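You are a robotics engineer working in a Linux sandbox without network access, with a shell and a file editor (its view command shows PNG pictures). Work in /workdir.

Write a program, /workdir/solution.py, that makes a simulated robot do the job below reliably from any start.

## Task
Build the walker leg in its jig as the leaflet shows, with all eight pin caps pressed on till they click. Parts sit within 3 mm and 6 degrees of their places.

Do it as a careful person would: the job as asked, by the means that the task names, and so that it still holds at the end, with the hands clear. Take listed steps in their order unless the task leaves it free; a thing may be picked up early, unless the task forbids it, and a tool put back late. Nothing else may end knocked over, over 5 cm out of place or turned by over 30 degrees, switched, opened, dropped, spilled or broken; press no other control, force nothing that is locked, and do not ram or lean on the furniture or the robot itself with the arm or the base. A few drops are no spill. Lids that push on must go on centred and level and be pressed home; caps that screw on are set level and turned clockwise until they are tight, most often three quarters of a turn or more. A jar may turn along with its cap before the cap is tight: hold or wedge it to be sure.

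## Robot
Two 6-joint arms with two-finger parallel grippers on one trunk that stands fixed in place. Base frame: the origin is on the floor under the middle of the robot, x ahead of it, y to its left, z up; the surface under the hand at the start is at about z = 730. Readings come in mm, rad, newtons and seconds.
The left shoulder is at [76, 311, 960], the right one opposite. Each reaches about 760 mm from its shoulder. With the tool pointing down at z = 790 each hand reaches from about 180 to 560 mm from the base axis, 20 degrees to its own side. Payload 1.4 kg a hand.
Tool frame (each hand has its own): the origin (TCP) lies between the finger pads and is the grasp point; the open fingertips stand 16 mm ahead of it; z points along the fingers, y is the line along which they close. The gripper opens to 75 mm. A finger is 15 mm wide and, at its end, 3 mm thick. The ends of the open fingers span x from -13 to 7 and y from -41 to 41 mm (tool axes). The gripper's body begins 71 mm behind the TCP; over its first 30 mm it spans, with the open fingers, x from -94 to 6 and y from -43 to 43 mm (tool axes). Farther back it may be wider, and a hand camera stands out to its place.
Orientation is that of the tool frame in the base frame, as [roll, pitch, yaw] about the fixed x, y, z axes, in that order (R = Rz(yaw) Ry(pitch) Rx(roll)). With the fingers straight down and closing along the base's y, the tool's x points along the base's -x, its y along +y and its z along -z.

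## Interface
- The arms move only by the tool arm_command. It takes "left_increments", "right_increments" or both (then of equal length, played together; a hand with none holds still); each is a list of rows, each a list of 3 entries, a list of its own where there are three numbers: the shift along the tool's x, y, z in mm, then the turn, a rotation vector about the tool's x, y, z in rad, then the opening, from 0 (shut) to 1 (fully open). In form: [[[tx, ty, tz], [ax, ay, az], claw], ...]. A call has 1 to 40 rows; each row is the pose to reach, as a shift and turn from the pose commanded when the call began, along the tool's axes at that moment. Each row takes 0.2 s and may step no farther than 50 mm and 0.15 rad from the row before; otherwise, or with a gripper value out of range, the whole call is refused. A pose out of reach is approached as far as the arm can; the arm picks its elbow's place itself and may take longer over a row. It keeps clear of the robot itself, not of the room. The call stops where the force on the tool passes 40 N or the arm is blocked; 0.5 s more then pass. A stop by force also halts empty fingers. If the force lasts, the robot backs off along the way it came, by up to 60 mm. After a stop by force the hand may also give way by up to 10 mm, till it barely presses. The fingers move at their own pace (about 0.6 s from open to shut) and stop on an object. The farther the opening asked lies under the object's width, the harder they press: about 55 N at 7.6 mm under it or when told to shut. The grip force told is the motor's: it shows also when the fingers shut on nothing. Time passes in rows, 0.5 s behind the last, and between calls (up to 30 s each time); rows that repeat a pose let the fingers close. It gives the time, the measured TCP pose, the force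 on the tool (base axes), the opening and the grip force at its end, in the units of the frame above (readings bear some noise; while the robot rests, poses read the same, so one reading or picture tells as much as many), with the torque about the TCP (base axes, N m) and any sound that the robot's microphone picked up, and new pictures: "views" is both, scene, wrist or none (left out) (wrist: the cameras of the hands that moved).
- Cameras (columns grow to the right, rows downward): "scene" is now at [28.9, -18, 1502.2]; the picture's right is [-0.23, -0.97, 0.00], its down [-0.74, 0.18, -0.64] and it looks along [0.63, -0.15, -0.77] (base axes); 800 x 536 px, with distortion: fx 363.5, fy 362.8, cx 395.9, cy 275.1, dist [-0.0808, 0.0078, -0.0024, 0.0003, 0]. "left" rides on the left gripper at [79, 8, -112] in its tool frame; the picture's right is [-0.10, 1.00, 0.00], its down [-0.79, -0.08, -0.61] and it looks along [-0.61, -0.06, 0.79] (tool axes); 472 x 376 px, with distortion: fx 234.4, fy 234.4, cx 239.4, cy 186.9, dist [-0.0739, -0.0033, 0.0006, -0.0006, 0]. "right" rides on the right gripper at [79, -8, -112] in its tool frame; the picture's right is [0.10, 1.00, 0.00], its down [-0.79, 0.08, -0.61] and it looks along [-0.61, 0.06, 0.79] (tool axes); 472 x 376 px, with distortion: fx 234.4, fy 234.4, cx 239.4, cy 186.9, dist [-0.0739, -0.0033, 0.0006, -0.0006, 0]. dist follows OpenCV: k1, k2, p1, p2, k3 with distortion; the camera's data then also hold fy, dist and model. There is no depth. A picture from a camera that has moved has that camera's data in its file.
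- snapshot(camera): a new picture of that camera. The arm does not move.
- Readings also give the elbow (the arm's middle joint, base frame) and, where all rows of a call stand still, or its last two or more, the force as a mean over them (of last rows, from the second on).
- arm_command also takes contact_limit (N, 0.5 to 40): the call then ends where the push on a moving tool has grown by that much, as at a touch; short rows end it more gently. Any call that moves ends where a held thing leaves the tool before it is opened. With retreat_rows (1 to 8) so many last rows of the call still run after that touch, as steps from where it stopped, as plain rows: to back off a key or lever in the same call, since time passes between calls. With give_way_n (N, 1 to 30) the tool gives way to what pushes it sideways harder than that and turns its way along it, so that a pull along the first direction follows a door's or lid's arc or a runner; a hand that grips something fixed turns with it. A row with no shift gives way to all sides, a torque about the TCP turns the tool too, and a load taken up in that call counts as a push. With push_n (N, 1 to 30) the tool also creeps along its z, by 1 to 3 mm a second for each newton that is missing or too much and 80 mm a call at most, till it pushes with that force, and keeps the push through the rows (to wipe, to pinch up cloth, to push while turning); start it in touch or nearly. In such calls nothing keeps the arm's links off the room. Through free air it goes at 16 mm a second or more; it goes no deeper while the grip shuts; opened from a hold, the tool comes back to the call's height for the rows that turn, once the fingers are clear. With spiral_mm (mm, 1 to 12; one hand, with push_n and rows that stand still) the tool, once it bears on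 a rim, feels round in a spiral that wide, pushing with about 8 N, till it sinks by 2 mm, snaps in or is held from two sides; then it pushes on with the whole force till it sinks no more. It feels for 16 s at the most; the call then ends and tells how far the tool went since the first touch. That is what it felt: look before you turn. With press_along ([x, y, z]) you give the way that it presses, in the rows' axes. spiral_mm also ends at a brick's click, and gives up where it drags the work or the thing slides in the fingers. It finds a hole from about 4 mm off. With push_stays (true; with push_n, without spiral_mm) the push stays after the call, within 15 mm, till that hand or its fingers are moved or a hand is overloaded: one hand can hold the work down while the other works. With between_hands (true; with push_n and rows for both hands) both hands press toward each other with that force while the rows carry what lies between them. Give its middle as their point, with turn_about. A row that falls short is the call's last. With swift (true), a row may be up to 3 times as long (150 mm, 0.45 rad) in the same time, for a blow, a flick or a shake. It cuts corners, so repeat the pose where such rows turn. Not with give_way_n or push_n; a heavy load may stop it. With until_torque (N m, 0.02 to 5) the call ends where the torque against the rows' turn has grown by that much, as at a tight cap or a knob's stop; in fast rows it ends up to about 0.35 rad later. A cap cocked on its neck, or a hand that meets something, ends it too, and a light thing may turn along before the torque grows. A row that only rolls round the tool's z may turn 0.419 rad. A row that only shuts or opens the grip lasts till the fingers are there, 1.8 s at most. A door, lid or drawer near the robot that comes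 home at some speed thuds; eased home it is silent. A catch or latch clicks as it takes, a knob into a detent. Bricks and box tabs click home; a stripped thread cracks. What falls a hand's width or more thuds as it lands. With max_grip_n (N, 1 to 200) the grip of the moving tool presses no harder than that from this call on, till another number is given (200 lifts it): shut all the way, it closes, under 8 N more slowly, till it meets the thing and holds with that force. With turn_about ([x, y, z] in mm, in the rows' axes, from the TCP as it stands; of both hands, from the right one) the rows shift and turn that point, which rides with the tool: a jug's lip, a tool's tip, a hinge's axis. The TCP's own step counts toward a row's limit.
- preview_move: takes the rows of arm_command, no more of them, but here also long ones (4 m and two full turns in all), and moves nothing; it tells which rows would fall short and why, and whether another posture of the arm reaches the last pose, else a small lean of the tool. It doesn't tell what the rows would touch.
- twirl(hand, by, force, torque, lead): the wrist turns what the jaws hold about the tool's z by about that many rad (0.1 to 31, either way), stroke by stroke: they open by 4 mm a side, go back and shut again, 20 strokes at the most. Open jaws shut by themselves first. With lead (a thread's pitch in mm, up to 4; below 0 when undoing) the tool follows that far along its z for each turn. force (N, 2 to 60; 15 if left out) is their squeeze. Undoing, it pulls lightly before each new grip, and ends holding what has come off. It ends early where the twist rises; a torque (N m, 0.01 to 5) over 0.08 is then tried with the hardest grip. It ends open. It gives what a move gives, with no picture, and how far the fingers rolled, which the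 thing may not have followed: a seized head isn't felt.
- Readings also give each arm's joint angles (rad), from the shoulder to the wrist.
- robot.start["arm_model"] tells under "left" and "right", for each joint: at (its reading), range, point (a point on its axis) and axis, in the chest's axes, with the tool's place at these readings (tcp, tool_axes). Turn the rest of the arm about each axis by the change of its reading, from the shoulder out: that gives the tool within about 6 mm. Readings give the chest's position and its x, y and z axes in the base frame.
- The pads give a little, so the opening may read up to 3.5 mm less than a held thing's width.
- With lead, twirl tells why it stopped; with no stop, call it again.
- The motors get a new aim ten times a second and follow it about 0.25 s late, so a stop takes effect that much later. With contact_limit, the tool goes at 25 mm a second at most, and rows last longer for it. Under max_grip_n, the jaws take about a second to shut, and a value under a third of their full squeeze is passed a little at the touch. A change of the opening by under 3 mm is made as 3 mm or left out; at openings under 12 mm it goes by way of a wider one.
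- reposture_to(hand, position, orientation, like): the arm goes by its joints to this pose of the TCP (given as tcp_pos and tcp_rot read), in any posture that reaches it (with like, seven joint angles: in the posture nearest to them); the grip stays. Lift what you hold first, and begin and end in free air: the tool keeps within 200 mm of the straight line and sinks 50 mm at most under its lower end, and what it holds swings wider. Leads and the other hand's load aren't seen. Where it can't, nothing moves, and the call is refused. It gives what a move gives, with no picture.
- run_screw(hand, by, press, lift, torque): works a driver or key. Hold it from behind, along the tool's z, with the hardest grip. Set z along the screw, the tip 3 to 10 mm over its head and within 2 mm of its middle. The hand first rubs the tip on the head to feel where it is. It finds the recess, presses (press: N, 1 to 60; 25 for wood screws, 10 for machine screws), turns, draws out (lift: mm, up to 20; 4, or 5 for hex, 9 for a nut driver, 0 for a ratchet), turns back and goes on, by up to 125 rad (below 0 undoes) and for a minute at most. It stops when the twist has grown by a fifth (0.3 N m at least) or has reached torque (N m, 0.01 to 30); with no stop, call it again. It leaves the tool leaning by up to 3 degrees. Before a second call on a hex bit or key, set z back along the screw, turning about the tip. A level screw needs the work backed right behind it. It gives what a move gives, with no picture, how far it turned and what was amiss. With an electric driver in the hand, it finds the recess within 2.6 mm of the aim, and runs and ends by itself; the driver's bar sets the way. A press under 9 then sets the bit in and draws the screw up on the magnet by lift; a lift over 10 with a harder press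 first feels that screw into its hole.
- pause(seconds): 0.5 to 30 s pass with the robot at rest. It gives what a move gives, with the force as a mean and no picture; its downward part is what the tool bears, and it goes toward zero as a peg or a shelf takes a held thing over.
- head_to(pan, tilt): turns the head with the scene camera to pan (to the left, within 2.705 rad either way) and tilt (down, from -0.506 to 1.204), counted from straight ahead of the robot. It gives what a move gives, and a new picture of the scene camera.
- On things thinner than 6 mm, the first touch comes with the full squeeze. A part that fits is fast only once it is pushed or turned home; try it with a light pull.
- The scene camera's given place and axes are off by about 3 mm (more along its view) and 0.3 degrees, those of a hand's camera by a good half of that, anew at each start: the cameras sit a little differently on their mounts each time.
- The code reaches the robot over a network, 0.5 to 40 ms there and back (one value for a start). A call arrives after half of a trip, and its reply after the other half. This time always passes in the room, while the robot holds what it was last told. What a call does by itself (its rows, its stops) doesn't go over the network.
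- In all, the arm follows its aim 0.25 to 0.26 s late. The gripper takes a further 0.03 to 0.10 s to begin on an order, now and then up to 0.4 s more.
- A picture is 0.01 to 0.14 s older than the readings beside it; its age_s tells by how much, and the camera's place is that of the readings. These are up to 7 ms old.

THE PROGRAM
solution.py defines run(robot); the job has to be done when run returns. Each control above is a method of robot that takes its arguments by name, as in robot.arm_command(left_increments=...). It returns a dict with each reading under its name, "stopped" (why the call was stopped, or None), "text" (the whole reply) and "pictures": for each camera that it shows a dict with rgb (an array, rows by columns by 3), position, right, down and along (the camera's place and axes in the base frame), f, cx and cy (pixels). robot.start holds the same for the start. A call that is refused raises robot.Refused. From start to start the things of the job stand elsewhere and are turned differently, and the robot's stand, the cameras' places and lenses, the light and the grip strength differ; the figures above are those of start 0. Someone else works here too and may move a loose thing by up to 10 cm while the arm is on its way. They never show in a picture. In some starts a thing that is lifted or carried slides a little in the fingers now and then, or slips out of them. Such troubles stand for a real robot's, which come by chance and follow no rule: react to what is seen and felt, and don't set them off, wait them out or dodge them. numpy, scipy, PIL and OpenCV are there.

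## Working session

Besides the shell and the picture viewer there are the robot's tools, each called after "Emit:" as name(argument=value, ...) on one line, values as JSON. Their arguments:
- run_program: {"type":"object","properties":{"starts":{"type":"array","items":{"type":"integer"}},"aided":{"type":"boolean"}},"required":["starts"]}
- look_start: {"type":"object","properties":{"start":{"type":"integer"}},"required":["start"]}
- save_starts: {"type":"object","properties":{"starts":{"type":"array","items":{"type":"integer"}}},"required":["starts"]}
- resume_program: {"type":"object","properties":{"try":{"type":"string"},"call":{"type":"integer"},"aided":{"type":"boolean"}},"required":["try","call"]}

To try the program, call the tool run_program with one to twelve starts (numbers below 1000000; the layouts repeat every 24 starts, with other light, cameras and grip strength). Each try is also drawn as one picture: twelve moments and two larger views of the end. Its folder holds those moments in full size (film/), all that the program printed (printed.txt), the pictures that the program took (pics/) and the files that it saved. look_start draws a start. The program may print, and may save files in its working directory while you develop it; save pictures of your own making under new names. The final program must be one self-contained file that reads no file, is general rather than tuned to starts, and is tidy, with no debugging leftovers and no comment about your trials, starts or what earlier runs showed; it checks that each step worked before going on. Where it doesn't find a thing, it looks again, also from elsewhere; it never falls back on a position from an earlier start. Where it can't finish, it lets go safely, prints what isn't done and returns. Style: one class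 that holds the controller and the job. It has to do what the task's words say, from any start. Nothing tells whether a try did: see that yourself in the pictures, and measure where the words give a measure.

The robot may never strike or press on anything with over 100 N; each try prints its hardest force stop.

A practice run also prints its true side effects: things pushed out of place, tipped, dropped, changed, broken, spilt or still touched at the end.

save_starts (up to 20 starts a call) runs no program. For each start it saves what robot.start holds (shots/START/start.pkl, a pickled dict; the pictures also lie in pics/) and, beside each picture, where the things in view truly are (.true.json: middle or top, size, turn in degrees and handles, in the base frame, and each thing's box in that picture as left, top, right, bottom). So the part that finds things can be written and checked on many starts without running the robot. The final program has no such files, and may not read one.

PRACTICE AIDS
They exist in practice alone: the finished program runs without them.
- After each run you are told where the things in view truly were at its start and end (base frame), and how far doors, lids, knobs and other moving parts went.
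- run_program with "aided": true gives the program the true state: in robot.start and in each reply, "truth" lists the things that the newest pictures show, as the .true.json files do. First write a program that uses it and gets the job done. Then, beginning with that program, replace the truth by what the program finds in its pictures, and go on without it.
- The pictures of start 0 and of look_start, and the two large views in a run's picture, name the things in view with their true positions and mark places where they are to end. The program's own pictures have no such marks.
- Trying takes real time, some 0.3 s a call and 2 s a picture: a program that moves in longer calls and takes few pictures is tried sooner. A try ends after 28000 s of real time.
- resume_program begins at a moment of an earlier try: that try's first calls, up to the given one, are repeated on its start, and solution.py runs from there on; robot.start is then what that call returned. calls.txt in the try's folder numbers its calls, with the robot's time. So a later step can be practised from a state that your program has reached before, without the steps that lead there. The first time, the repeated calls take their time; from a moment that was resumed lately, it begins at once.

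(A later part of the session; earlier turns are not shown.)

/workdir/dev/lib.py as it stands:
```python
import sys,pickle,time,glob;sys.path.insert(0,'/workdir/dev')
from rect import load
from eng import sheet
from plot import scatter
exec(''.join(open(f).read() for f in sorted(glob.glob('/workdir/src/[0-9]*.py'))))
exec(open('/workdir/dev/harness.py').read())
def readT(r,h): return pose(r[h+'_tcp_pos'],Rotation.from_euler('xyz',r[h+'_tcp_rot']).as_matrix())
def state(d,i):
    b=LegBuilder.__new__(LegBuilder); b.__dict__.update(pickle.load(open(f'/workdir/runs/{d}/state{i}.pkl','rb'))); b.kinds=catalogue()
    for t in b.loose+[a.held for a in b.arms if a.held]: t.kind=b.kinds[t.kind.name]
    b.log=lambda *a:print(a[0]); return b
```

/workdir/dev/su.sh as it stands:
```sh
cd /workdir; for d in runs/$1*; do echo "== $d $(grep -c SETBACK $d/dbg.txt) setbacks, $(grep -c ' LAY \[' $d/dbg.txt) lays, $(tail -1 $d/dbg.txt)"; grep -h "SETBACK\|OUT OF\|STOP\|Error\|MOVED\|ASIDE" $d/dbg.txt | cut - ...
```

Emit:
run_program(starts=[48,49,50,51,52,53,54,56,57,58,59,61])

```text
start 48: the program ran to its end; ended at 831 s after 485 calls; force stops 0; side effects: none; picture: runs/028_start48/film.png
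truly, at the start (base frame, mm): leg jig middle [442.0, -42.0, 751.0], turned -90.0 degrees; hip block middle [335.0, 77.0, 758.0], turned 4.0 degrees; knee block middle [649.0, 297.0, 756.0], turned 85.0 degrees; foot block middle [628.0, 142.0, 758.0], turned 134.0 degrees; foot sole middle [527.0, 194.0, 750.0], turned 15.0 degrees; thigh link middle [377.0, 289.0, 746.0], turned -168.0 degrees; thigh link middle [464.0, 197.0, 746.0], turned -92.0 degrees; shin link middle [380.0, 201.0, 746.0], turned -140.0 degrees; shin link middle [571.0, -203.0, 746.0], turned -116.0 degrees; pin cap middle [634.0, -219.0, 748.0], turned 152.0 degrees; pin cap middle [525.0, -125.0, 748.0], turned 178.0 degrees; pin cap middle [494.0, -234.0, 748.0], turned -1.0 degrees; pin cap middle [527.0, 84.0, 748.0], turned 103.0 degrees; pin cap middle [580.0, -287.0, 748.0], turned 31.0 degrees; pin cap middle [591.0, -331.0, 748.0], turned 89.0 degrees; pin cap middle [547.0, 2.0, 748.0], turned 53.0 degrees
truly, at the end (base frame, mm): leg jig middle [442.0, -42.0, 751.0], turned -90.0 degrees; hip block middle [431.0, 60.0, 771.0], turned -89.0 degrees; knee block middle [458.0, -38.0, 771.0], turned 90.0 degrees; foot block middle [444.0, -149.0, 771.0], turned -91.0 degrees; foot sole middle [444.0, -168.0, 763.0], turned -91.0 degrees; thigh link middle [461.0, 12.0, 775.0], turned 110.0 degrees; thigh link middle [428.0, 12.0, 775.0], turned -69.0 degrees; shin link middle [428.0, -96.0, 775.0], turned -107.0 degrees; shin link middle [462.0, -96.0, 775.0], turned -107.0 degrees; pin cap middle [415.0, 47.0, 785.0], turned 123.0 degrees; pin cap middle [441.0, -23.0, 785.0], turned -169.0 degrees; pin cap middle [441.0, -53.0, 785.0], turned 46.0 degrees; pin cap middle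 [449.0, 47.0, 785.0], turned 61.0 degrees; pin cap middle [448.0, -140.0, 785.0], turned -158.0 degrees; pin cap middle [475.0, -53.0, 785.0], turned 137.0 degrees; pin cap middle [475.0, -23.0, 785.0], turned 86.0 degrees
The leg is built and all eight caps clicked.

start 49: the program ran to its end; ended at 770 s after 464 calls; force stops 0; side effects: none; picture: runs/028_start49/film.png
truly, at the start (base frame, mm): leg jig middle [442.0, 8.0, 751.0], turned -90.0 degrees; hip block middle [541.0, 207.0, 758.0], turned -107.0 degrees; knee block middle [621.0, 272.0, 758.0], turned -177.0 degrees; foot block middle [550.0, 351.0, 758.0], turned 76.0 degrees; foot sole middle [612.0, -8.0, 750.0], turned -63.0 degrees; thigh link middle [344.0, 110.0, 746.0], turned -71.0 degrees; thigh link middle [449.0, 351.0, 746.0], turned 37.0 degrees; shin link middle [433.0, 253.0, 746.0], turned -85.0 degrees; shin link middle [485.0, -337.0, 746.0], turned 13.0 degrees; pin cap middle [576.0, 48.0, 748.0], turned -121.0 degrees; pin cap middle [311.0, -230.0, 736.0], turned -179.0 degrees; pin cap middle [547.0, -68.0, 748.0], turned -34.0 degrees; pin cap middle [376.0, -300.0, 748.0], turned -139.0 degrees; pin cap middle [636.0, -196.0, 748.0], turned -136.0 degrees; pin cap middle [356.0, -339.0, 748.0], turned -46.0 degrees; pin cap middle [590.0, -162.0, 748.0], turned -115.0 degrees
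truly, at the end (base frame, mm): leg jig middle [442.0, 8.0, 751.0], turned -90.0 degrees; hip block middle [432.0, 110.0, 771.0], turned -90.0 degrees; knee block middle [457.0, 12.0, 771.0], turned 90.0 degrees; foot block middle [443.0, -98.0, 771.0], turned -90.0 degrees; foot sole middle [444.0, -118.0, 763.0], turned -90.0 degrees; thigh link middle [461.0, 62.0, 775.0], turned -70.0 degrees; thigh link middle [427.0, 62.0, 775.0], turned -70.0 degrees; shin link middle [427.0, -46.0, 775.0], turned -107.0 degrees; shin link middle [461.0, -46.0, 775.0], turned 73.0 degrees; pin cap middle [449.0, 97.0, 785.0], turned -119.0 degrees; pin cap middle [474.0, -3.0, 785.0], turned 107.0 degrees; pin cap middle [440.0, 27.0, 785.0], turned -18.0 degrees; pin cap middle [415.0, 97.0, 785.0], turned -138.0 degrees; pin cap middle [474.0, 27.0, 785.0], turned -164.0 degrees; pin cap middle [440.0, -3.0, 785.0], turned -106.0 degrees; pin cap middle [448.0, -89.0, 785.0], turned -87.0 degrees
The leg is built and all eight caps clicked.

start 50: the program ran to its end; ended at 833 s after 477 calls; force stops 0; side effects: none; picture: runs/028_start50/film.png
truly, at the start (base frame, mm): leg jig middle [492.0, -42.0, 751.0], turned -90.0 degrees; hip block middle [701.0, 57.0, 755.0], turned 175.0 degrees; knee block middle [668.0, 288.0, 758.0], turned 135.0 degrees; foot block middle [359.0, 55.0, 754.0], turned 180.0 degrees; foot sole middle [633.0, -182.0, 750.0], turned 162.0 degrees; thigh link middle [541.0, 191.0, 746.0], turned 68.0 degrees; thigh link middle [423.0, 304.0, 746.0], turned 177.0 degrees; shin link middle [431.0, 263.0, 746.0], turned 10.0 degrees; shin link middle [693.0, -304.0, 745.0], turned -143.0 degrees; pin cap middle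 [424.0, -319.0, 748.0], turned -166.0 degrees; pin cap middle [545.0, -299.0, 748.0], turned 69.0 degrees; pin cap middle [376.0, -73.0, 748.0], turned -139.0 degrees; pin cap middle [374.0, -166.0, 748.0], turned 53.0 degrees; pin cap middle [377.0, -408.0, 736.0], turned 112.0 degrees; pin cap middle [575.0, -363.0, 748.0], turned 142.0 degrees; pin cap middle [466.0, -274.0, 748.0], turned 58.0 degrees
truly, at the end (base frame, mm): leg jig middle [492.0, -42.0, 751.0], turned -90.0 degrees; hip block middle [481.0, 61.0, 771.0], turned -90.0 degrees; knee block middle [507.0, -38.0, 771.0], turned 90.0 degrees; foot block middle [494.0, -148.0, 771.0], turned -90.0 degrees; foot sole middle [494.0, -168.0, 763.0], turned -90.0 degrees; thigh link middle [478.0, 12.0, 775.0], turned -70.0 degrees; thigh link middle [512.0, 12.0, 775.0], turned 110.0 degrees; shin link middle [478.0, -95.0, 775.0], turned 73.0 degrees; shin link middle [512.0, -95.0, 775.0], turned -107.0 degrees; pin cap middle [524.0, -53.0, 785.0], turned 133.0 degrees; pin cap middle [490.0, -53.0, 785.0], turned 99.0 degrees; pin cap middle [465.0, 47.0, 785.0], turned -120.0 degrees; pin cap middle [524.0, -23.0, 785.0], turned 82.0 degrees; pin cap middle [499.0, -139.0, 785.0], turned 172.0 degrees; pin cap middle [465.0, -139.0, 785.0], turned 37.0 degrees; pin cap middle [490.0, -23.0, 785.0], turned -125.0 degrees
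The leg is built and all eight caps clicked.

start 51: the program ran to its end; ended at 907 s after 510 calls; force stops 0; side effects: none; picture: runs/028_start51/film.png
truly, at the start (base frame, mm): leg jig middle [342.0, 0.0, 751.0], turned -84.0 degrees; hip block middle [532.0, 105.0, 758.0], turned -58.0 degrees; knee block middle [596.0, 293.0, 757.0], turned -35.0 degrees; foot block middle [266.0, 220.0, 758.0], turned -32.0 degrees; foot sole middle [556.0, -17.0, 750.0], turned -68.0 degrees; thigh link middle [281.0, 320.0, 746.0], turned 13.0 degrees; thigh link middle [473.0, 203.0, 746.0], turned -83.0 degrees; shin link middle [472.0, 335.0, 746.0], turned -178.0 degrees; shin link middle [541.0, -97.0, 746.0], turned 25.0 degrees; pin cap middle [262.0, -309.0, 736.0], turned -1.0 degrees; pin cap middle [455.0, -40.0, 748.0], turned 51.0 degrees; pin cap middle [322.0, -339.0, 748.0], turned -117.0 degrees; pin cap middle [362.0, -308.0, 748.0], turned 146.0 degrees; pin cap middle [533.0, -222.0, 748.0], turned -32.0 degrees; pin cap middle [293.0, -191.0, 748.0], turned 73.0 degrees; pin cap middle [516.0, -282.0, 748.0], turned 40.0 degrees
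truly, at the end (base frame, mm): leg jig middle [342.0, 0.0, 751.0], turned -84.0 degrees; hip block middle [320.0, 100.0, 771.0], turned -84.0 degrees; knee block middle [357.0, 5.0, 771.0], turned 95.0 degrees; foot block middle [355.0, -106.0, 771.0], turned -84.0 degrees; foot sole middle [358.0, -125.0, 763.0], turned -84.0 degrees; thigh link middle [355.0, 55.0, 775.0], turned -63.0 degrees; thigh link middle [322.0, 52.0, 775.0], turned 117.0 degrees; shin link middle [333.0, -55.0, 775.0], turned 80.0 degrees; shin link middle [367.0, -52.0, 775.0], turned 79.0 degrees; pin cap middle [338.0, 19.0, 785.0], turned 95.0 degrees; pin cap middle [375.0, -8.0, 785.0], turned 31.0 degrees; pin cap middle [325.0, -100.0, 785.0], turned -22.0 degrees; pin cap middle [359.0, -96.0, 785.0], turned -130.0 degrees; pin cap middle [372.0, 22.0, 785.0], turned -29.0 degrees; pin cap middle [305.0, 85.0, 785.0], turned -67.0 degrees; pin cap middle [341.0, -11.0, 785.0], turned 62.0 degrees
The leg is built and all eight caps clicked.

start 52: the program ran to its end; ended at 798 s after 491 calls; force stops 0; side effects: none; picture: runs/028_start52/film.png
truly, at the start (base frame, mm): leg jig middle [392.0, -92.0, 751.0], turned -90.0 degrees; hip block middle [480.0, 281.0, 753.0], turned -102.0 degrees; knee block middle [557.0, 141.0, 758.0], turned -100.0 degrees; foot block middle [568.0, 2.0, 758.0], turned -119.0 degrees; foot sole middle [423.0, -349.0, 750.0], turned 124.0 degrees; thigh link middle [288.0, 147.0, 746.0], turned 64.0 degrees; thigh link middle [370.0, 231.0, 746.0], turned 4.0 degrees; shin link middle [462.0, 177.0, 746.0], turned 79.0 degrees; shin link middle [532.0, -219.0, 746.0], turned 61.0 degrees; pin cap middle [259.0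, -368.0, 736.0], turned 177.0 degrees; pin cap middle [294.0, -411.0, 748.0], turned -155.0 degrees; pin cap middle [525.0, -292.0, 748.0], turned 33.0 degrees; pin cap middle [530.0, -392.0, 748.0], turned -33.0 degrees; pin cap middle [587.0, -166.0, 748.0], turned 74.0 degrees; pin cap middle [284.0, -248.0, 748.0], turned 120.0 degrees; pin cap middle [331.0, -459.0, 736.0], turned -52.0 degrees
truly, at the end (base frame, mm): leg jig middle [392.0, -92.0, 751.0], turned -90.0 degrees; hip block middle [381.0, 10.0, 771.0], turned -90.0 degrees; knee block middle [407.0, -88.0, 771.0], turned -90.0 degrees; foot block middle [393.0, -198.0, 771.0], turned -90.0 degrees; foot sole middle [394.0, -218.0, 763.0], turned -90.0 degrees; thigh link middle [411.0, -38.0, 775.0], turned -70.0 degrees; thigh link middle [378.0, -38.0, 775.0], turned -70.0 degrees; shin link middle [377.0, -146.0, 775.0], turned 73.0 degrees; shin link middle [411.0, -146.0, 775.0], turned 73.0 degrees; pin cap middle [398.0, -3.0, 785.0], turned -47.0 degrees; pin cap middle [398.0, -189.0, 785.0], turned -65.0 degrees; pin cap middle [390.0, -73.0, 785.0], turned -80.0 degrees; pin cap middle [390.0, -103.0, 785.0], turned 2.0 degrees; pin cap middle [364.0, -3.0, 785.0], turned 65.0 degrees; pin cap middle [364.0, -190.0, 785.0], turned 152.0 degrees; pin cap middle [424.0, -73.0, 785.0], turned 8.0 degrees
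The leg is built and all eight caps clicked.

start 53: the program ran to its end; ended at 765 s after 459 calls; force stops 0; side effects: none; picture: runs/028_start53/film.png
truly, at the start (base frame, mm): leg jig middle [392.0, -92.0, 751.0], turned -90.0 degrees; hip block middle [440.0, 119.0, 758.0], turned -95.0 degrees; knee block middle [553.0, 128.0, 758.0], turned 30.0 degrees; foot block middle [554.0, 10.0, 758.0], turned -122.0 degrees; foot sole middle [430.0, -372.0, 750.0], turned -149.0 degrees; thigh link middle [334.0, 241.0, 746.0], turned 174.0 degrees; thigh link middle [426.0, 277.0, 743.0], turned -72.0 degrees; shin link middle [272.0, 141.0, 746.0], turned -75.0 degrees; shin link middle [554.0, -339.0, 746.0], turned -70.0 degrees; pin cap middle [307.0, -230.0, 748.0], turned 67.0 degrees; pin cap middle [501.0, -148.0, 748.0], turned -22.0 degrees; pin cap middle [345.0, -399.0, 748.0], turned 25.0 degrees; pin cap middle [270.0, -386.0, 748.0], turned -164.0 degrees; pin cap middle [301.0, -201.0, 748.0], turned -7.0 degrees; pin cap middle [529.0, -415.0, 748.0], turned -111.0 degrees; pin cap middle [319.0, -338.0, 748.0], turned 178.0 degrees
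truly, at the end (base frame, mm): leg jig middle [392.0, -92.0, 751.0], turned -90.0 degrees; hip block middle [381.0, 10.0, 771.0], turned -90.0 degrees; knee block middle [407.0, -88.0, 771.0], turned 90.0 degrees; foot block middle [393.0, -199.0, 771.0], turned -90.0 degrees; foot sole middle [394.0, -218.0, 763.0], turned -90.0 degrees; thigh link middle [411.0, -39.0, 775.0], turned 110.0 degrees; thigh link middle [377.0, -38.0, 775.0], turned 110.0 degrees; shin link middle [377.0, -146.0, 775.0], turned -107.0 degrees; shin link middle [411.0, -147.0, 775.0], turned -107.0 degrees; pin cap middle [390.0, -103.0, 785.0], turned -29.0 degrees; pin cap middle [398.0, -190.0, 785.0], turned -110.0 degrees; pin cap middle [364.0, -3.0, 785.0], turned -77.0 degrees; pin cap middle [390.0, -73.0, 785.0], turned 102.0 degrees; pin cap middle [364.0, -190.0, 785.0], turned -98.0 degrees; pin cap middle [424.0, -103.0, 785.0], turned 163.0 degrees; pin cap middle [398.0, -3.0, 785.0], turned 86.0 degrees
The leg is built and all eight caps clicked.

start 54: the program ran to its end; ended at 947 s after 531 calls; force stops 0; side effects: none; picture: runs/028_start54/film.png
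truly, at the start (base frame, mm): leg jig middle [442.0, -42.0, 751.0], turned -90.0 degrees; hip block middle [515.0, 326.0, 754.0], turned 179.0 degrees; knee block middle [549.0, 219.0, 758.0], turned -7.0 degrees; foot block middle [652.0, 0.0, 754.0], turned -7.0 degrees; foot sole middle [634.0, 108.0, 750.0], turned 6.0 degrees; thigh link middle [291.0, 252.0, 734.0], turned 87.0 degrees; thigh link middle [530.0, 147.0, 746.0], turned 23.0 degrees; shin link middle [333.0, 110.0, 746.0], turned -75.0 degrees; shin link middle [503.0, -325.0, 746.0], turned 163.0 degrees; pin cap middle [553.0, -151.0, 748.0], turned -146.0 degrees; pin cap middle [343.0, -118.0, 748.0], turned -98.0 degrees; pin cap middle [617.0, -332.0, 748.0], turned 136.0 degrees; pin cap middle [616.0, -148.0, 748.0], turned -143.0 degrees; pin cap middle [524.0, -375.0, 748.0], turned -97.0 degrees; pin cap middle [352.0, -188.0, 748.0], turned 64.0 degrees; pin cap middle [549.0, -92.0, 748.0], turned -143.0 degrees
truly, at the end (base frame, mm): leg jig middle [442.0, -42.0, 751.0], turned -90.0 degrees; hip block middle [431.0, 61.0, 771.0], turned -90.0 degrees; knee block middle [457.0, -38.0, 771.0], turned 90.0 degrees; foot block middle [444.0, -148.0, 771.0], turned -90.0 degrees; foot sole middle [444.0, -168.0, 763.0], turned -90.0 degrees; thigh link middle [427.0, 12.0, 775.0], turned 110.0 degrees; thigh link middle [461.0, 12.0, 775.0], turned -70.0 degrees; shin link middle [461.0, -96.0, 775.0], turned -107.0 degrees; shin link middle [427.0, -96.0, 775.0], turned -107.0 degrees; pin cap middle [414.0, -139.0, 785.0], turned 81.0 degrees; pin cap middle [440.0, -53.0, 785.0], turned -111.0 degrees; pin cap middle [414.0, 47.0, 785.0], turned 125.0 degrees; pin cap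 middle [448.0, -139.0, 785.0], turned -34.0 degrees; pin cap middle [440.0, -23.0, 785.0], turned -37.0 degrees; pin cap middle [474.0, -52.0, 785.0], turned 62.0 degrees; pin cap middle [474.0, -22.0, 785.0], turned -126.0 degrees
The leg is built and all eight caps clicked.

start 56: the program ran to its end; ended at 889 s after 515 calls; force stops 0; side effects: none; picture: runs/028_start56/film.png
truly, at the start (base frame, mm): leg jig middle [342.0, 58.0, 751.0], turned -90.0 degrees; hip block middle [517.0, 187.0, 758.0], turned -154.0 degrees; knee block middle [473.0, 429.0, 754.0], turned -156.0 degrees; foot block middle [333.0, 401.0, 758.0], turned -83.0 degrees; foot sole middle [228.0, 92.0, 750.0], turned 77.0 degrees; thigh link middle [416.0, 320.0, 746.0], turned 84.0 degrees; thigh link middle [538.0, 72.0, 746.0], turned -85.0 degrees; shin link middle [285.0, 271.0, 746.0], turned -150.0 degrees; shin link middle [561.0, -136.0, 734.0], turned -89.0 degrees; pin cap middle [248.0, 162.0, 748.0], turned 171.0 degrees; pin cap middle [422.0, -286.0, 748.0], turned 99.0 degrees; pin cap middle [502.0, -71.0, 748.0], turned -76.0 degrees; pin cap middle [259.0, -284.0, 748.0], turned 157.0 degrees; pin cap middle [230.0, -143.0, 748.0], turned 36.0 degrees; pin cap middle [224.0, -88.0, 748.0], turned 167.0 degrees; pin cap middle [248.0, 43.0, 748.0], turned -12.0 degrees
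truly, at the end (base frame, mm): leg jig middle [342.0, 58.0, 751.0], turned -90.0 degrees; hip block middle [331.0, 160.0, 771.0], turned -89.0 degrees; knee block middle [357.0, 62.0, 771.0], turned -90.0 degrees; foot block middle [343.0, -48.0, 771.0], turned -89.0 degrees; foot sole middle [344.0, -68.0, 763.0], turned -90.0 degrees; thigh link middle [361.0, 112.0, 775.0], turned -69.0 degrees; thigh link middle [328.0, 112.0, 775.0], turned -69.0 degrees; shin link middle [361.0, 4.0, 775.0], turned 73.0 degrees; shin link middle [327.0, 4.0, 775.0], turned -107.0 degrees; pin cap middle [314.0, 147.0, 785.0], turned 81.0 degrees; pin cap middle [374.0, 77.0, 785.0], turned 25.0 degrees; pin cap middle [340.0, 47.0, 785.0], turned 148.0 degrees; pin cap middle [374.0, 47.0, 785.0], turned 67.0 degrees; pin cap middle [348.0, -39.0, 785.0], turned -25.0 degrees; pin cap middle [314.0, -39.0, 785.0], turned -132.0 degrees; pin cap middle [348.0, 147.0, 785.0], turned -86.0 degrees
The leg is built and all eight caps clicked.

start 57: the program ran to its end; ended at 1058 s after 598 calls; force stops 0; side effects: none; picture: runs/028_start57/film.png
truly, at the start (base frame, mm): leg jig middle [392.0, -92.0, 751.0], turned -90.0 degrees; hip block middle [584.0, -136.0, 758.0], turned 137.0 degrees; knee block middle [602.0, 204.0, 755.0], turned -124.0 degrees; foot block middle [534.0, 19.0, 758.0], turned -86.0 degrees; foot sole middle [604.0, -230.0, 739.0], turned 4.0 degrees; thigh link middle [334.0, 200.0, 746.0], turned 172.0 degrees; thigh link middle [453.0, 145.0, 746.0], turned 112.0 degrees; shin link middle [283.0, 9.0, 746.0], turned 83.0 degrees; shin link middle [530.0, -46.0, 746.0], turned 23.0 degrees; pin cap middle [275.0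, -277.0, 748.0], turned 43.0 degrees; pin cap middle [351.0, -436.0, 748.0], turned -141.0 degrees; pin cap middle [358.0, -360.0, 748.0], turned 86.0 degrees; pin cap middle [527.0, -374.0, 748.0], turned 142.0 degrees; pin cap middle [398.0, -373.0, 748.0], turned -15.0 degrees; pin cap middle [452.0, -362.0, 748.0], turned 94.0 degrees; pin cap middle [496.0, -112.0, 748.0], turned -64.0 degrees
truly, at the end (base frame, mm): leg jig middle [392.0, -92.0, 751.0], turned -90.0 degrees; hip block middle [381.0, 10.0, 771.0], turned -91.0 degrees; knee block middle [407.0, -88.0, 771.0], turned -90.0 degrees; foot block middle [393.0, -198.0, 771.0], turned -90.0 degrees; foot sole middle [394.0, -218.0, 763.0], turned -90.0 degrees; thigh link middle [378.0, -38.0, 775.0], turned 111.0 degrees; thigh link middle [411.0, -39.0, 775.0], turned 111.0 degrees; shin link middle [377.0, -146.0, 775.0], turned 72.0 degrees; shin link middle [411.0, -146.0, 775.0], turned 73.0 degrees; pin cap middle [364.0, -189.0, 785.0], turned 137.0 degrees; pin cap middle [424.0, -103.0, 785.0], turned -92.0 degrees; pin cap middle [398.0, -3.0, 785.0], turned 0.0 degrees; pin cap middle [424.0, -73.0, 785.0], turned -2.0 degrees; pin cap middle [364.0, -3.0, 785.0], turned -104.0 degrees; pin cap middle [398.0, -189.0, 785.0], turned -161.0 degrees; pin cap middle [390.0, -103.0, 785.0], turned -76.0 degrees
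The leg is built and all eight caps clicked.

start 58: the program ran to its end; ended at 1093 s after 649 calls; force stops 0; side effects: none; picture: runs/028_start58/film.png
truly, at the start (base frame, mm): leg jig middle [442.0, -92.0, 751.0], turned -90.0 degrees; hip block middle [331.0, 36.0, 758.0], turned 50.0 degrees; knee block middle [572.0, 139.0, 758.0], turned -118.0 degrees; foot block middle [584.0, 19.0, 758.0], turned -86.0 degrees; foot sole middle [535.0, -191.0, 750.0], turned -169.0 degrees; thigh link middle [335.0, 175.0, 746.0], turned 40.0 degrees; thigh link middle [459.0, 111.0, 746.0], turned 172.0 degrees; shin link middle [466.0, 268.0, 744.0], turned 50.0 degrees; shin link middle [543.0, -413.0, 746.0], turned -151.0 degrees; pin cap middle [500.0, -309.0, 748.0], turned 169.0 degrees; pin cap middle [306.0, -456.0, 736.0], turned -51.0 degrees; pin cap middle [365.0, -271.0, 748.0], turned 168.0 degrees; pin cap middle [354.0, -453.0, 736.0], turned 124.0 degrees; pin cap middle [579.0, -341.0, 748.0], turned -11.0 degrees; pin cap middle [452.0, -458.0, 736.0], turned 63.0 degrees; pin cap middle [613.0, -243.0, 748.0], turned -29.0 degrees
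truly, at the end (base frame, mm): leg jig middle [442.0, -92.0, 751.0], turned -90.0 degrees; hip block middle [431.0, 10.0, 771.0], turned -89.0 degrees; knee block middle [457.0, -88.0, 771.0], turned -90.0 degrees; foot block middle [444.0, -198.0, 771.0], turned -90.0 degrees; foot sole middle [444.0, -218.0, 763.0], turned -90.0 degrees; thigh link middle [428.0, -38.0, 775.0], turned -70.0 degrees; thigh link middle [462.0, -38.0, 775.0], turned -70.0 degrees; shin link middle [462.0, -146.0, 775.0], turned 73.0 degrees; shin link middle [428.0, -146.0, 775.0], turned -107.0 degrees; pin cap middle [415.0, -189.0, 785.0], turned -117.0 degrees; pin cap middle [440.0, -73.0, 785.0], turned -25.0 degrees; pin cap middle [440.0, -103.0, 785.0], turned -176.0 degrees; pin cap middle [474.0, -73.0, 785.0], turned -162.0 degrees; pin cap middle [449.0, -189.0, 785.0], turned -158.0 degrees; pin cap middle [474.0, -103.0, 785.0], turned -58.0 degrees; pin cap middle [448.0, -3.0, 785.0], turned 2.0 degrees
The leg is built and all eight caps clicked.

start 59: the program ran to its end; ended at 853 s after 497 calls; force stops 0; side effects: none; picture: runs/028_start59/film.png
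truly, at the start (base frame, mm): leg jig middle [442.0, -42.0, 751.0], turned -90.0 degrees; hip block middle [514.0, 327.0, 754.0], turned 170.0 degrees; knee block middle [597.0, 289.0, 758.0], turned 166.0 degrees; foot block middle [562.0, 34.0, 758.0], turned 86.0 degrees; foot sole middle [581.0, -82.0, 750.0], turned -136.0 degrees; thigh link middle [370.0, 184.0, 746.0], turned -52.0 degrees; thigh link middle [348.0, 299.0, 746.0], turned -4.0 degrees; shin link middle [519.0, 207.0, 746.0], turned -91.0 degrees; shin link middle [410.0, -400.0, 741.0], turned 169.0 degrees; pin cap middle [554.0, -251.0, 748.0], turned 69.0 degrees; pin cap middle [346.0, -155.0, 748.0], turned 42.0 degrees; pin cap middle [652.0, -42.0, 736.0], turned -83.0 degrees; pin cap middle [490.0, -309.0, 748.0], turned 74.0 degrees; pin cap middle [525.0, -350.0, 748.0], turned 104.0 degrees; pin cap middle [492.0, -246.0, 748.0], turned 144.0 degrees; pin cap middle [648.0, -98.0, 736.0], turned 44.0 degrees
truly, at the end (base frame, mm): leg jig middle [442.0, -42.0, 751.0], turned -90.0 degrees; hip block middle [431.0, 61.0, 771.0], turned -90.0 degrees; knee block middle [457.0, -38.0, 771.0], turned 90.0 degrees; foot block middle [443.0, -148.0, 771.0], turned -90.0 degrees; foot sole middle [444.0, -168.0, 763.0], turned -90.0 degrees; thigh link middle [427.0, 12.0, 775.0], turned -70.0 degrees; thigh link middle [461.0, 12.0, 775.0], turned -70.0 degrees; shin link middle [427.0, -96.0, 775.0], turned 73.0 degrees; shin link middle [460.0, -96.0, 775.0], turned -107.0 degrees; pin cap middle [414.0, 47.0, 785.0], turned -13.0 degrees; pin cap middle [440.0, -53.0, 785.0], turned 27.0 degrees; pin cap middle [448.0, -139.0, 785.0], turned -50.0 degrees; pin cap middle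 [414.0, -139.0, 785.0], turned -143.0 degrees; pin cap middle [440.0, -23.0, 785.0], turned 71.0 degrees; pin cap middle [474.0, -53.0, 785.0], turned 122.0 degrees; pin cap middle [474.0, -23.0, 785.0], turned 70.0 degrees
The leg is built and all eight caps clicked.

start 61: the program ran to its end; ended at 893 s after 504 calls; force stops 0; side effects: none; picture: runs/028_start61/film.png
truly, at the start (base frame, mm): leg jig middle [442.0, 8.0, 751.0], turned -90.0 degrees; hip block middle [615.0, 382.0, 752.0], turned 94.0 degrees; knee block middle [630.0, 115.0, 758.0], turned -135.0 degrees; foot block middle [326.0, 96.0, 758.0], turned 15.0 degrees; foot sole middle [613.0, -47.0, 750.0], turned 78.0 degrees; thigh link middle [365.0, 299.0, 746.0], turned 53.0 degrees; thigh link middle [509.0, 208.0, 746.0], turned 148.0 degrees; shin link middle [489.0, 359.0, 746.0], turned -21.0 degrees; shin link middle [558.0, -191.0, 746.0], turned 4.0 degrees; pin cap middle [321.0, -323.0, 748.0], turned 173.0 degrees; pin cap middle [451.0, -300.0, 748.0], turned 26.0 degrees; pin cap middle [639.0, -232.0, 748.0], turned 136.0 degrees; pin cap middle [534.0, -306.0, 748.0], turned 142.0 degrees; pin cap middle [601.0, -154.0, 748.0], turned 34.0 degrees; pin cap middle [489.0, -318.0, 748.0], turned -62.0 degrees; pin cap middle [366.0, -246.0, 748.0], turned 166.0 degrees
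truly, at the end (base frame, mm): leg jig middle [442.0, 8.0, 751.0], turned -90.0 degrees; hip block middle [431.0, 110.0, 771.0], turned -90.0 degrees; knee block middle [457.0, 12.0, 771.0], turned -90.0 degrees; foot block middle [444.0, -99.0, 771.0], turned -89.0 degrees; foot sole middle [444.0, -118.0, 763.0], turned -89.0 degrees; thigh link middle [461.0, 62.0, 775.0], turned -70.0 degrees; thigh link middle [427.0, 62.0, 775.0], turned 110.0 degrees; shin link middle [461.0, -46.0, 775.0], turned 73.0 degrees; shin link middle [427.0, -47.0, 775.0], turned 73.0 degrees; pin cap middle [414.0, -90.0, 785.0], turned -83.0 degrees; pin cap middle [474.0, 27.0, 785.0], turned -77.0 degrees; pin cap middle [414.0, 97.0, 785.0], turned 121.0 degrees; pin cap middle [448.0, 97.0, 785.0], turned -154.0 degrees; pin cap middle [440.0, 27.0, 785.0], turned 51.0 degrees; pin cap middle [448.0, -90.0, 785.0], turned 38.0 degrees; pin cap middle [474.0, -3.0, 785.0], turned 93.0 degrees
The leg is built and all eight caps clicked.
```

```bash
cd /workdir; bash dev/su.sh 028 8 100
```

```text
== runs/028_start48 3 setbacks, 1 lays, 485 END filled 16 cpu 77 
97 SETBACK the arm did not get there 
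408 SETBACK the cap did not go in 
466 SETBACK the cap did not go in 
== runs/028_start49 2 setbacks, 0 lays, 464 END filled 16 cpu 67 
239 SETBACK the shin did not go in 
423 SETBACK the cap did not go in 
== runs/028_start50 1 setbacks, 1 lays, 477 END filled 16 cpu 77 
288 SETBACK the cap did not go in 
== runs/028_start51 3 setbacks, 1 lays, 510 END filled 16 cpu 136 
67 SETBACK the knee did not go in 
78 SETBACK the knee did not go in 
89 SETBACK the knee did not go in 
== runs/028_start52 5 setbacks, 0 lays, 491 END filled 16 cpu 71 
125 SETBACK the sole did not go in 
157 SETBACK the thigh is not where it was 
251 SETBACK the shin did not go in 
312 SETBACK the cap did not go in 
399 SETBACK the cap did not go in 
== runs/028_start53 1 setbacks, 0 lays, 459 END filled 16 cpu 72 
258 SETBACK the fingers met something beside the cap 
== runs/028_start54 3 setbacks, 3 lays, 531 END filled 16 cpu 132 
138 SETBACK stopped in row 4 (left hand): the held thing left the tool; the commanded pose is now th
204 SETBACK the sole did not go in 
489 SETBACK the cap did not go in 
== runs/028_start56 2 setbacks, 2 lays, 515 END filled 16 cpu 106 
112 SETBACK the sole did not go in 
122 SETBACK the sole did not go in 
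== runs/028_start57 4 setbacks, 6 lays, 598 END filled 16 cpu 165 
82 SETBACK the knee did not go in 
93 SETBACK the knee did not go in 
104 SETBACK the knee did not go in 
509 SETBACK the cap did not go in 
== runs/028_start58 13 setbacks, 3 lays, 649 END filled 16 cpu 97 
40 SETBACK the hip did not go in 
69 SETBACK stopped in row 9 (left hand): the held thing left the tool; the commanded pose is now the
97 SETBACK the knee does not sit right 
227 SETBACK the thigh did not go in 
237 SETBACK the thigh did not go in 
247 SETBACK the thigh did not go in 
277 SETBACK the thigh did not go in 
287 SETBACK the thigh did not go in 
== runs/028_start59 2 setbacks, 1 lays, 497 END filled 16 cpu 95 
241 SETBACK the shin is not where it was 
408 SETBACK the fingers met something beside the cap 
== runs/028_start61 2 setbacks, 2 lays, 504 END filled 16 cpu 104 
147 SETBACK the sole is not where it was 
391 SETBACK the cap did not go in 
```

View /workdir/runs/028_start58/film.png

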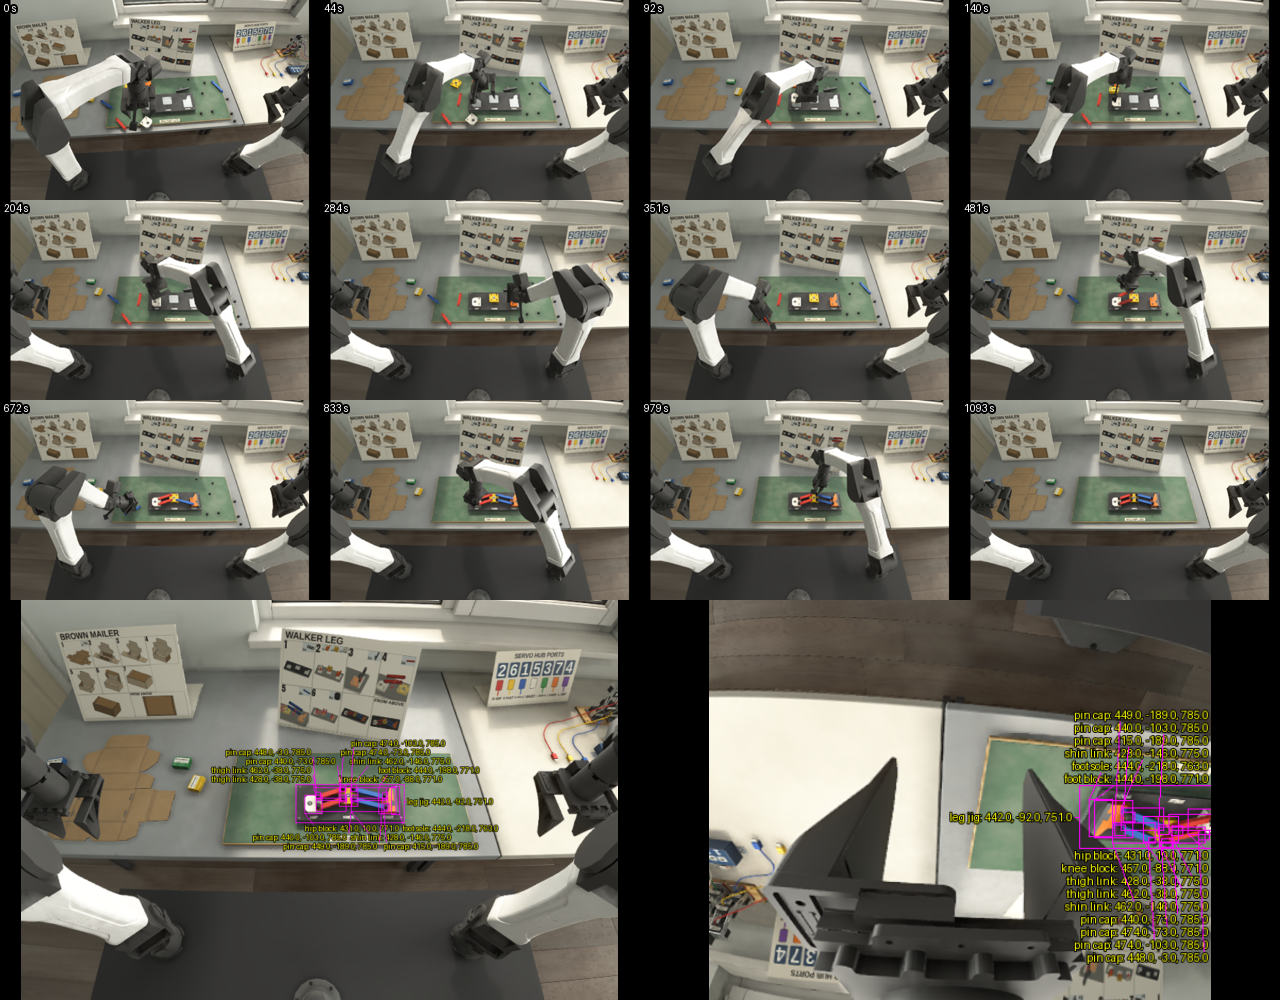

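```bash
cd /workdir; awk '$1>=50 && $1<=125' runs/028_start51/dbg.txt | cut -c1-125; echo; awk '$1>=62 && $1<=108' runs/028_start57/dbg.txt | cut -c1-125
```

```text
52   refind 0.62 [-0.2 0.0 0.1|0.12 -0.04 -0.49]
54   refind 0.59 [-0.6 0.5 -0.0|0.06 0.13 0.07]
55   at 18 [-0.2 0.3 -1.6|-0.17 0.22 -0.26]
58   grip 0.60 w 52.8 [-0.4 0.1 0.0|0.06 -0.39 0.07]
58 SEAT [-4. 15.] cost 3.1 lean 52 
62   hover 13 jig 0.78 n365 chi6 grip 0.64 [-0.6 -0.6 12.6|0.46 0.79 1.30]
64   hover 5 jig 0.73 n316 chi1 grip 0.67 [-1.0 -0.1 4.2|0.61 0.39 0.14]
66   slid? 0.49 -> 0.78 [3.8 0.1 -1.1|-0.09 5.42 -0.03]
66   pushed way 1 jig 0.61 n254 chi1 grip 0.78 [-0.4 3.4 -2.3|5.20 0.33 -0.12]
67 SETBACK the knee did not go in 
69 SEAT [-4. 15.] cost 6.3 lean 57 
73   slid? 0.64 -> 0.80 [-2.1 -0.4 3.2|0.11 0.03 0.24]
73   hover 13 jig 0.70 n338 chi2 grip 0.80 [-0.6 -3.3 13.3|-0.55 0.75 -0.69]
75   hover 5 jig 0.67 n334 chi12 grip 0.75 [-2.3 -2.9 5.0|-0.29 1.04 -0.76]
77   pushed way 0 jig 0.58 n219 chi8 grip 0.76 [7.9 -0.3 4.1|-0.40 -2.18 0.69]
78 SETBACK the knee did not go in 
80 SEAT [-4. 15.] cost 8.7 lean 57 
84   hover 13 jig 0.68 n380 chi7 grip 0.76 [-1.5 -1.7 12.7|0.25 -0.85 1.12]
86   hover 5 jig 0.68 n337 chi0 grip 0.75 [0.9 -0.7 6.5|0.14 -0.82 0.09]
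88   pushed way 1 jig 0.48 n167 chi4 grip 0.75 [-7.4 -3.5 4.3|-1.46 1.78 -1.15]
89 SETBACK the knee did not go in 
91 LAY [540. 140. 744.] cost 9.7 
101 stock knee [540. 140.] jig 0.58 n255 chi2: knee[540. 142.]0.73/0 thigh[479. 201.]0.72/0 knee[540. 142.]0.73/0 
101 PICK knee [540. 142.] left cost 0.2 lean 0 w 52 seat 
104   refind 0.72 [0.9 -0.6 0.6|-0.08 -0.04 0.12]
106   refind 0.64 [-0.8 0.1 -0.3|0.01 -0.06 -0.08]
107   at 18 [0.2 -1.2 0.1|-0.06 -0.24 -0.09]
110   grip 0.63 w 51.0 [-0.3 -0.0 -0.8|-0.06 0.23 0.07]
110 SEAT [-4. 15.] cost 0.0 lean 0 
114   hover 13 jig 0.63 n647 chi3 grip 0.78 [-1.8 -0.9 12.2|0.98 -0.64 -0.10]
116   hover 5 jig 0.61 n644 chi10 grip 0.78 [0.5 -0.8 6.7|0.20 -0.51 -0.35]
118   pushed way 3 jig 0.61 n621 chi2 grip 0.78 [0.4 -0.3 -0.1|-0.33 -0.14 0.07]
122   judge knee 0.86 0.86 n172 jig 0.54 n787 chi3 like 0.90 [0.1 0.0 -0.2|-0.12 -0.15 0.15]
122 DONE knee 
124 stock foot [272. 212.] jig 0.66 n343 chi3: foot[271. 211.]0.72/22 thigh[287. 315.]0.57/5 
124 PICK foot [271. 211.] right cost 6.6 lean 11 w 54 seat 

64 stock knee [602. 200.] jig 0.00 n0: knee[604. 205.]0.77/17 
64 PICK knee [604. 205.] left cost 6.2 lean 40 w 52 seat 
67   refind 0.65 [0.2 -0.5 -0.2|0.51 -0.01 -0.23]
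69   refind 0.67 [0.5 -0.1 -0.3|0.02 -0.22 -0.23]
70   at 18 [-1.2 -0.0 -3.0|0.12 0.15 0.29]
73   grip 0.60 w 50.8 [-1.5 0.1 0.0|-0.09 0.31 0.13]
73 SEAT [-4. 15.] cost 4.1 lean 53 
77   hover 13 jig 0.72 n612 chi0 grip 0.56 [-1.1 0.1 13.7|1.20 -1.75 0.37]
79   slid? 0.54 -> 0.55 [-0.4 0.1 0.6|-0.06 0.14 -0.15]
79   hover 5 jig 0.70 n541 chi2 grip 0.54 [0.2 0.9 5.3|0.33 -0.11 0.21]
81   slid? 0.53 -> 0.83 [3.0 0.0 -0.3|-0.04 4.51 -0.19]
81   pushed way 2 jig 0.61 n462 chi1 grip 0.83 [-0.6 -0.5 -1.1|-0.92 5.21 0.01]
82 SETBACK the knee did not go in 
84 SEAT [-4. 15.] cost 6.2 lean 57 
88   slid? 0.60 -> 0.67 [-1.9 0.2 2.6|0.12 -0.06 0.07]
88   hover 13 jig 0.71 n605 chi1 grip 0.60 [-1.1 -2.5 13.4|0.06 -0.85 0.93]
90   slid? 0.59 -> 0.74 [-0.7 0.0 1.0|0.02 -0.17 0.30]
90   hover 5 jig 0.65 n553 chi1 grip 0.74 [1.0 0.6 2.6|0.07 -0.18 -0.40]
92   pushed way 0 jig 0.53 n454 chi10 grip 0.67 [4.5 -7.3 4.1|-2.13 -0.69 0.23]
93 SETBACK the knee did not go in 
95 SEAT [-4. 15.] cost 8.7 lean 57 
99   slid? 0.62 -> 0.74 [0.2 0.0 -0.4|-0.03 -0.03 0.12]
99   hover 13 jig 0.71 n603 chi3 grip 0.74 [-0.7 0.6 13.6|1.15 -1.18 1.04]
101   hover 5 jig 0.65 n532 chi1 grip 0.64 [-0.4 1.7 1.9|0.07 -0.15 0.28]
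103   slid? 0.62 -> 0.79 [0.6 -0.2 -0.9|-0.03 -0.10 0.40]
103   pushed way 2 jig 0.51 n466 chi11 grip 0.79 [6.5 10.8 4.2|1.66 -0.39 1.21]
104 SETBACK the knee did not go in 
106 LAY [ 340. -320.  744.] cost 9.8 
```

```bash
cd /workdir; awk '($1>=55 && $1<=100) || ($1>=208 && $1<=345)' runs/028_start58/dbg.txt | cut -c1-125
```

```text
56 stock knee [580. 138.] jig 0.55 n71 chi0: knee[579. 139.]0.71/0 
59 stock knee [579. 139.] jig 0.00 n0: knee[579. 139.]0.85/0 cap[583. 145.]0.37/90 knee[579. 139.]0.85/0 
59 PICK knee [579. 139.] left cost 2.7 lean 23 w 52 seat 
62   refind 0.81 [-0.5 -0.4 -0.4|-0.21 0.22 -0.02]
64   refind 0.78 [0.4 0.6 0.3|-0.12 -0.03 -0.06]
65   at 18 [0.3 0.1 1.4|0.37 0.00 0.20]
68   grip 0.73 w 50.8 [-1.0 0.2 -0.4|-0.12 0.04 0.05]
68 SEAT [-4. 15.] cost 1.5 lean 22 
69 SETBACK stopped in row 9 (left hand): the held thing left the tool; the commanded pose is now the measured one 
70 width 0.0 of 52.0 
74   judge knee 0.07 0.11 n190 jig 0.76 n316 chi3 like 0.00 [-0.1 -0.1 3.2|-0.30 0.21 0.21]
75   judge knee 0.09 0.19 n208 jig 0.78 n316 chi1 like 0.00 [-0.2 0.1 3.9|-0.43 -0.63 0.35]
78 cal right 1 jig 0.58 n777 chi6 
80 cal right 2 jig 0.71 n637 chi3 
82 cal right 3 jig 0.55 n711 chi2 
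84 cal right 4 jig 0.66 n547 chi4 
86 cal right 5 jig 0.64 n510 chi4 
88 cal right 6 jig 0.72 n791 chi8 
90 cal right 7 jig 0.52 n545 chi3 
92 cal right 8 jig 0.64 n527 chi1 
95   judge knee 0.08 0.11 n173 jig 0.56 n581 chi1 like 0.00 [1.7 0.1 -0.6|0.31 1.08 0.23]
97   judge knee 0.25 0.26 n217 jig 0.71 n420 chi1 like 0.00 [-0.1 -1.0 5.9|-0.45 -2.73 -0.68]
97 SETBACK the knee does not sit right 
99   judge hip 0.88 0.88 n148 jig 0.70 n361 chi2 like 1.00 [-0.1 -0.2 0.4|0.48 -0.19 -0.16]
209 stock thigh [462. 110.] jig 0.74 n360 chi17: thigh[466. 111.]0.72/0 
209 PICK thigh [466. 111.] left cost 2.0 lean 15 w 14 seat 
212   refind 0.74 [-0.6 0.9 -0.1|-0.03 0.42 -0.15]
214   refind 0.76 [-0.6 -0.2 0.5|0.11 0.34 -0.17]
215   at 18 [-0.4 -1.0 0.6|0.07 0.11 -0.39]
218   grip 0.72 w 12.5 [0.3 0.4 -0.4|0.00 0.18 0.36]
218 SEAT [-54.  19.] cost 0.6 lean 15 
222   hover 13 jig 0.69 n573 chi7 grip 0.76 [-1.8 0.5 11.9|1.14 -0.70 0.54]
224   hover 5 jig 0.71 n559 chi5 grip 0.77 [2.7 0.2 7.7|0.18 -0.79 0.34]
226   pushed way 0 jig 0.71 n546 chi31 grip 0.77 [3.0 -1.0 16.8|0.54 -0.49 -0.29]
227 SETBACK the thigh did not go in 
228 SEAT [-54.  19.] cost 3.0 lean 16 
232   hover 13 jig 0.67 n596 chi10 grip 0.75 [-0.6 -3.8 17.6|0.65 -1.09 0.69]
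234   hover 5 jig 0.71 n566 chi3 grip 0.79 [0.1 0.5 5.0|0.67 -0.63 0.34]
236   pushed way 0 jig 0.72 n551 chi17 grip 0.79 [0.7 -1.4 16.9|0.26 -0.26 0.02]
237 SETBACK the thigh did not go in 
238 SEAT [-54.  19.] cost 5.4 lean 17 
242   hover 13 jig 0.67 n589 chi15 grip 0.76 [-2.0 -3.4 14.9|0.90 -1.11 0.58]
244   hover 5 jig 0.71 n571 chi7 grip 0.77 [0.8 0.1 5.1|0.21 -0.58 0.18]
246   pushed way 0 jig 0.71 n552 chi11 grip 0.77 [3.0 -0.9 17.0|-0.23 -0.36 -0.14]
247 SETBACK the thigh did not go in 
248 LAY [440. 180. 744.] cost 11.1 
251   slid? 0.59 -> 0.73 [2.2 0.1 -3.5|0.04 2.16 -0.02]
258 stock thigh [440. 180.] jig 0.00 n0: thigh[445. 183.]0.75/0 shin[473. 268.]0.54/14 thigh[445. 183.]0.76/0 
258 PICK thigh [445. 183.] right cost 4.9 lean 30 w 14 seat 
262   refind 0.70 [0.2 -1.4 1.3|-0.26 0.21 -0.17]
264   refind 0.76 [-1.3 0.1 0.5|-0.07 0.15 0.12]
265   at 18 [-1.0 -0.3 -1.2|-0.27 0.18 0.27]
268   grip 0.66 w 12.5 [0.3 -0.3 0.0|-0.03 0.35 -0.30]
268 SEAT [-54.  19.] cost 1.0 lean 30 
272   hover 13 jig 0.58 n573 chi33 grip 0.69 [-2.4 -2.1 12.6|-1.20 -0.90 1.12]
274   hover 5 jig 0.61 n533 chi8 grip 0.69 [-1.7 0.1 3.1|-0.25 0.10 0.44]
276   pushed way 0 jig 0.59 n531 chi23 grip 0.67 [3.1 1.9 17.1|0.08 -0.42 -0.93]
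277 SETBACK the thigh did not go in 
278 SEAT [-54.  19.] cost 3.6 lean 30 
282   hover 13 jig 0.59 n580 chi14 grip 0.65 [-1.4 2.8 15.1|-0.79 -1.11 1.26]
284   hover 5 jig 0.61 n532 chi11 grip 0.66 [-1.4 -0.9 4.0|-0.39 0.27 0.50]
286   pushed way 0 jig 0.60 n522 chi51 grip 0.69 [1.2 0.7 15.4|0.02 -0.27 -0.88]
287 SETBACK the thigh did not go in 
288 SEAT [-54.  19.] cost 6.1 lean 31 
292   hover 13 jig 0.58 n572 chi9 grip 0.68 [-1.6 0.6 12.8|-1.10 -0.76 1.26]
294   hover 5 jig 0.63 n522 chi18 grip 0.67 [1.1 -0.1 3.5|-0.52 -0.59 0.53]
296   pushed way 0 jig 0.60 n527 chi45 grip 0.71 [1.0 1.5 16.0|0.45 0.02 -0.80]
297 SETBACK the thigh did not go in 
298 LAY [ 440. -340.  744.] cost 15.2 
308 stock thigh [ 440. -340.] jig 0.61 n191 chi1: thigh[ 443. -342.]0.54/0 cap[ 507. -309.]0.75/0 cap[ 379. -338.]0.67/0 cap[
308 PICK thigh [ 443. -342.] right cost 2.0 lean 8 w 14 seat 
311   refind 0.56 [-1.3 0.1 0.1|0.06 0.28 0.41]
313   refind 0.57 [1.2 -0.2 0.8|0.01 0.24 -0.18]
314   at 18 [-0.4 0.8 -1.5|-0.09 0.23 0.03]
317   grip 0.59 w 12.9 [1.4 0.2 -0.0|0.04 0.18 -0.34]
317 SEAT [-54.  19.] cost 1.1 lean 8 
321   hover 13 jig 0.65 n417 chi2 grip 0.71 [-1.4 -2.1 11.6|0.54 0.97 0.50]
323   hover 5 jig 0.66 n425 chi3 grip 0.71 [-0.8 0.0 4.8|-0.01 0.42 0.35]
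325   pushed way 0 jig 0.66 n424 chi5 grip 0.69 [-0.3 -0.4 0.9|-0.15 -0.24 -0.16]
329   judge thigh 0.79 0.79 0.71 n157 jig 0.64 n493 chi11 like 0.85 [0.2 -0.6 1.2|-0.75 -0.79 0.19]
329 DONE thigh 
331 stock shin [ 548. -408.] jig 0.66 n323 chi8: cap[ 510. -435.]0.51/0 cap[ 586. -341.]0.77/0 shin[ 551. -414.]0.75/0 cap[ 5
331 PICK shin [ 551. -414.] right cost 1.8 lean 8 w 14 seat 
334   refind 0.71 [-0.0 0.1 0.4|0.31 0.22 0.11]
336   refind 0.73 [-0.1 -0.7 0.4|0.05 0.17 -0.20]
337   at 18 [-0.8 -0.5 0.4|-0.01 -0.28 0.08]
340   grip 0.77 w 12.5 [-0.3 0.2 -0.3|-0.04 0.04 -0.26]
340 SEAT [ 54. -15.] cost 0.1 lean 8 
344   hover 13 jig 0.63 n526 chi8 grip 0.75 [0.4 -2.3 14.8|-0.64 -0.21 0.77]
```

```bash
cd /workdir; python3 dev/vw.py 028_start58 226 236 246 276 286 325 sc=2 cols=3 o=1 crop=120,60,360,250; awk '($1>=180 && $1<=209)' runs/028_start58/dbg.txt | cut -c1-125
```

```text
181   judge sole 0.62 0.61 0.37 n129 jig 0.59 n621 chi4 like 0.95 [0.3 0.3 0.9|3.24 -0.36 0.67]
181 DONE sole 
183   judge hip 0.89 0.89 n145 jig 0.73 n738 chi6 like 1.00 [-0.2 -1.2 1.1|0.68 -0.24 -0.04]
183   judge knee 0.83 0.83 n166 jig 0.73 n738 chi6 like 0.92 [0.3 -0.7 0.8|0.62 -0.85 0.09]
183   judge foot 0.90 0.88 n123 jig 0.73 n738 chi6 like 0.97 [0.1 -0.1 0.9|0.09 -0.26 -0.21]
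183   judge sole 0.68 0.61 0.65 n76 jig 0.73 n738 chi6 like 0.87 [-0.3 0.1 1.6|-0.52 1.94 -0.01]
186 stock thigh [338. 170.] jig 0.68 n608 chi2: thigh[342. 176.]0.68/0 cap[425. 118.]0.44/0 cap[321. 136.]0.31/0 thigh[342. 1
186 PICK thigh [342. 176.] left cost 1.8 lean 8 w 14 seat 
189   refind 0.75 [-0.2 -0.7 0.6|-0.13 -0.05 -0.33]
191   refind 0.71 [-0.5 -0.4 0.4|-0.25 0.18 -0.01]
192   at 18 [0.9 0.0 0.3|0.20 -0.33 -0.01]
195   grip 0.70 w 12.5 [-0.4 0.1 -0.3|-0.07 0.41 0.29]
195 SEAT [-54. -15.] cost 0.3 lean 8 
199   hover 13 jig 0.67 n420 chi10 grip 0.73 [0.1 1.4 12.6|1.08 -0.26 0.82]
201   hover 5 jig 0.63 n403 chi3 grip 0.76 [-0.8 2.1 1.9|0.90 0.00 0.17]
203   pushed way 0 jig 0.61 n388 chi9 grip 0.83 [-0.3 0.5 1.5|-0.41 0.00 0.17]
207   judge thigh 0.84 0.84 0.66 n160 jig 0.65 n583 chi5 like 0.89 [0.2 -0.0 0.7|0.65 0.21 -0.02]
207 DONE thigh 
209 stock thigh [462. 110.] jig 0.74 n360 chi17: thigh[466. 111.]0.72/0 
209 PICK thigh [466. 111.] left cost 2.0 lean 15 w 14 seat 
```

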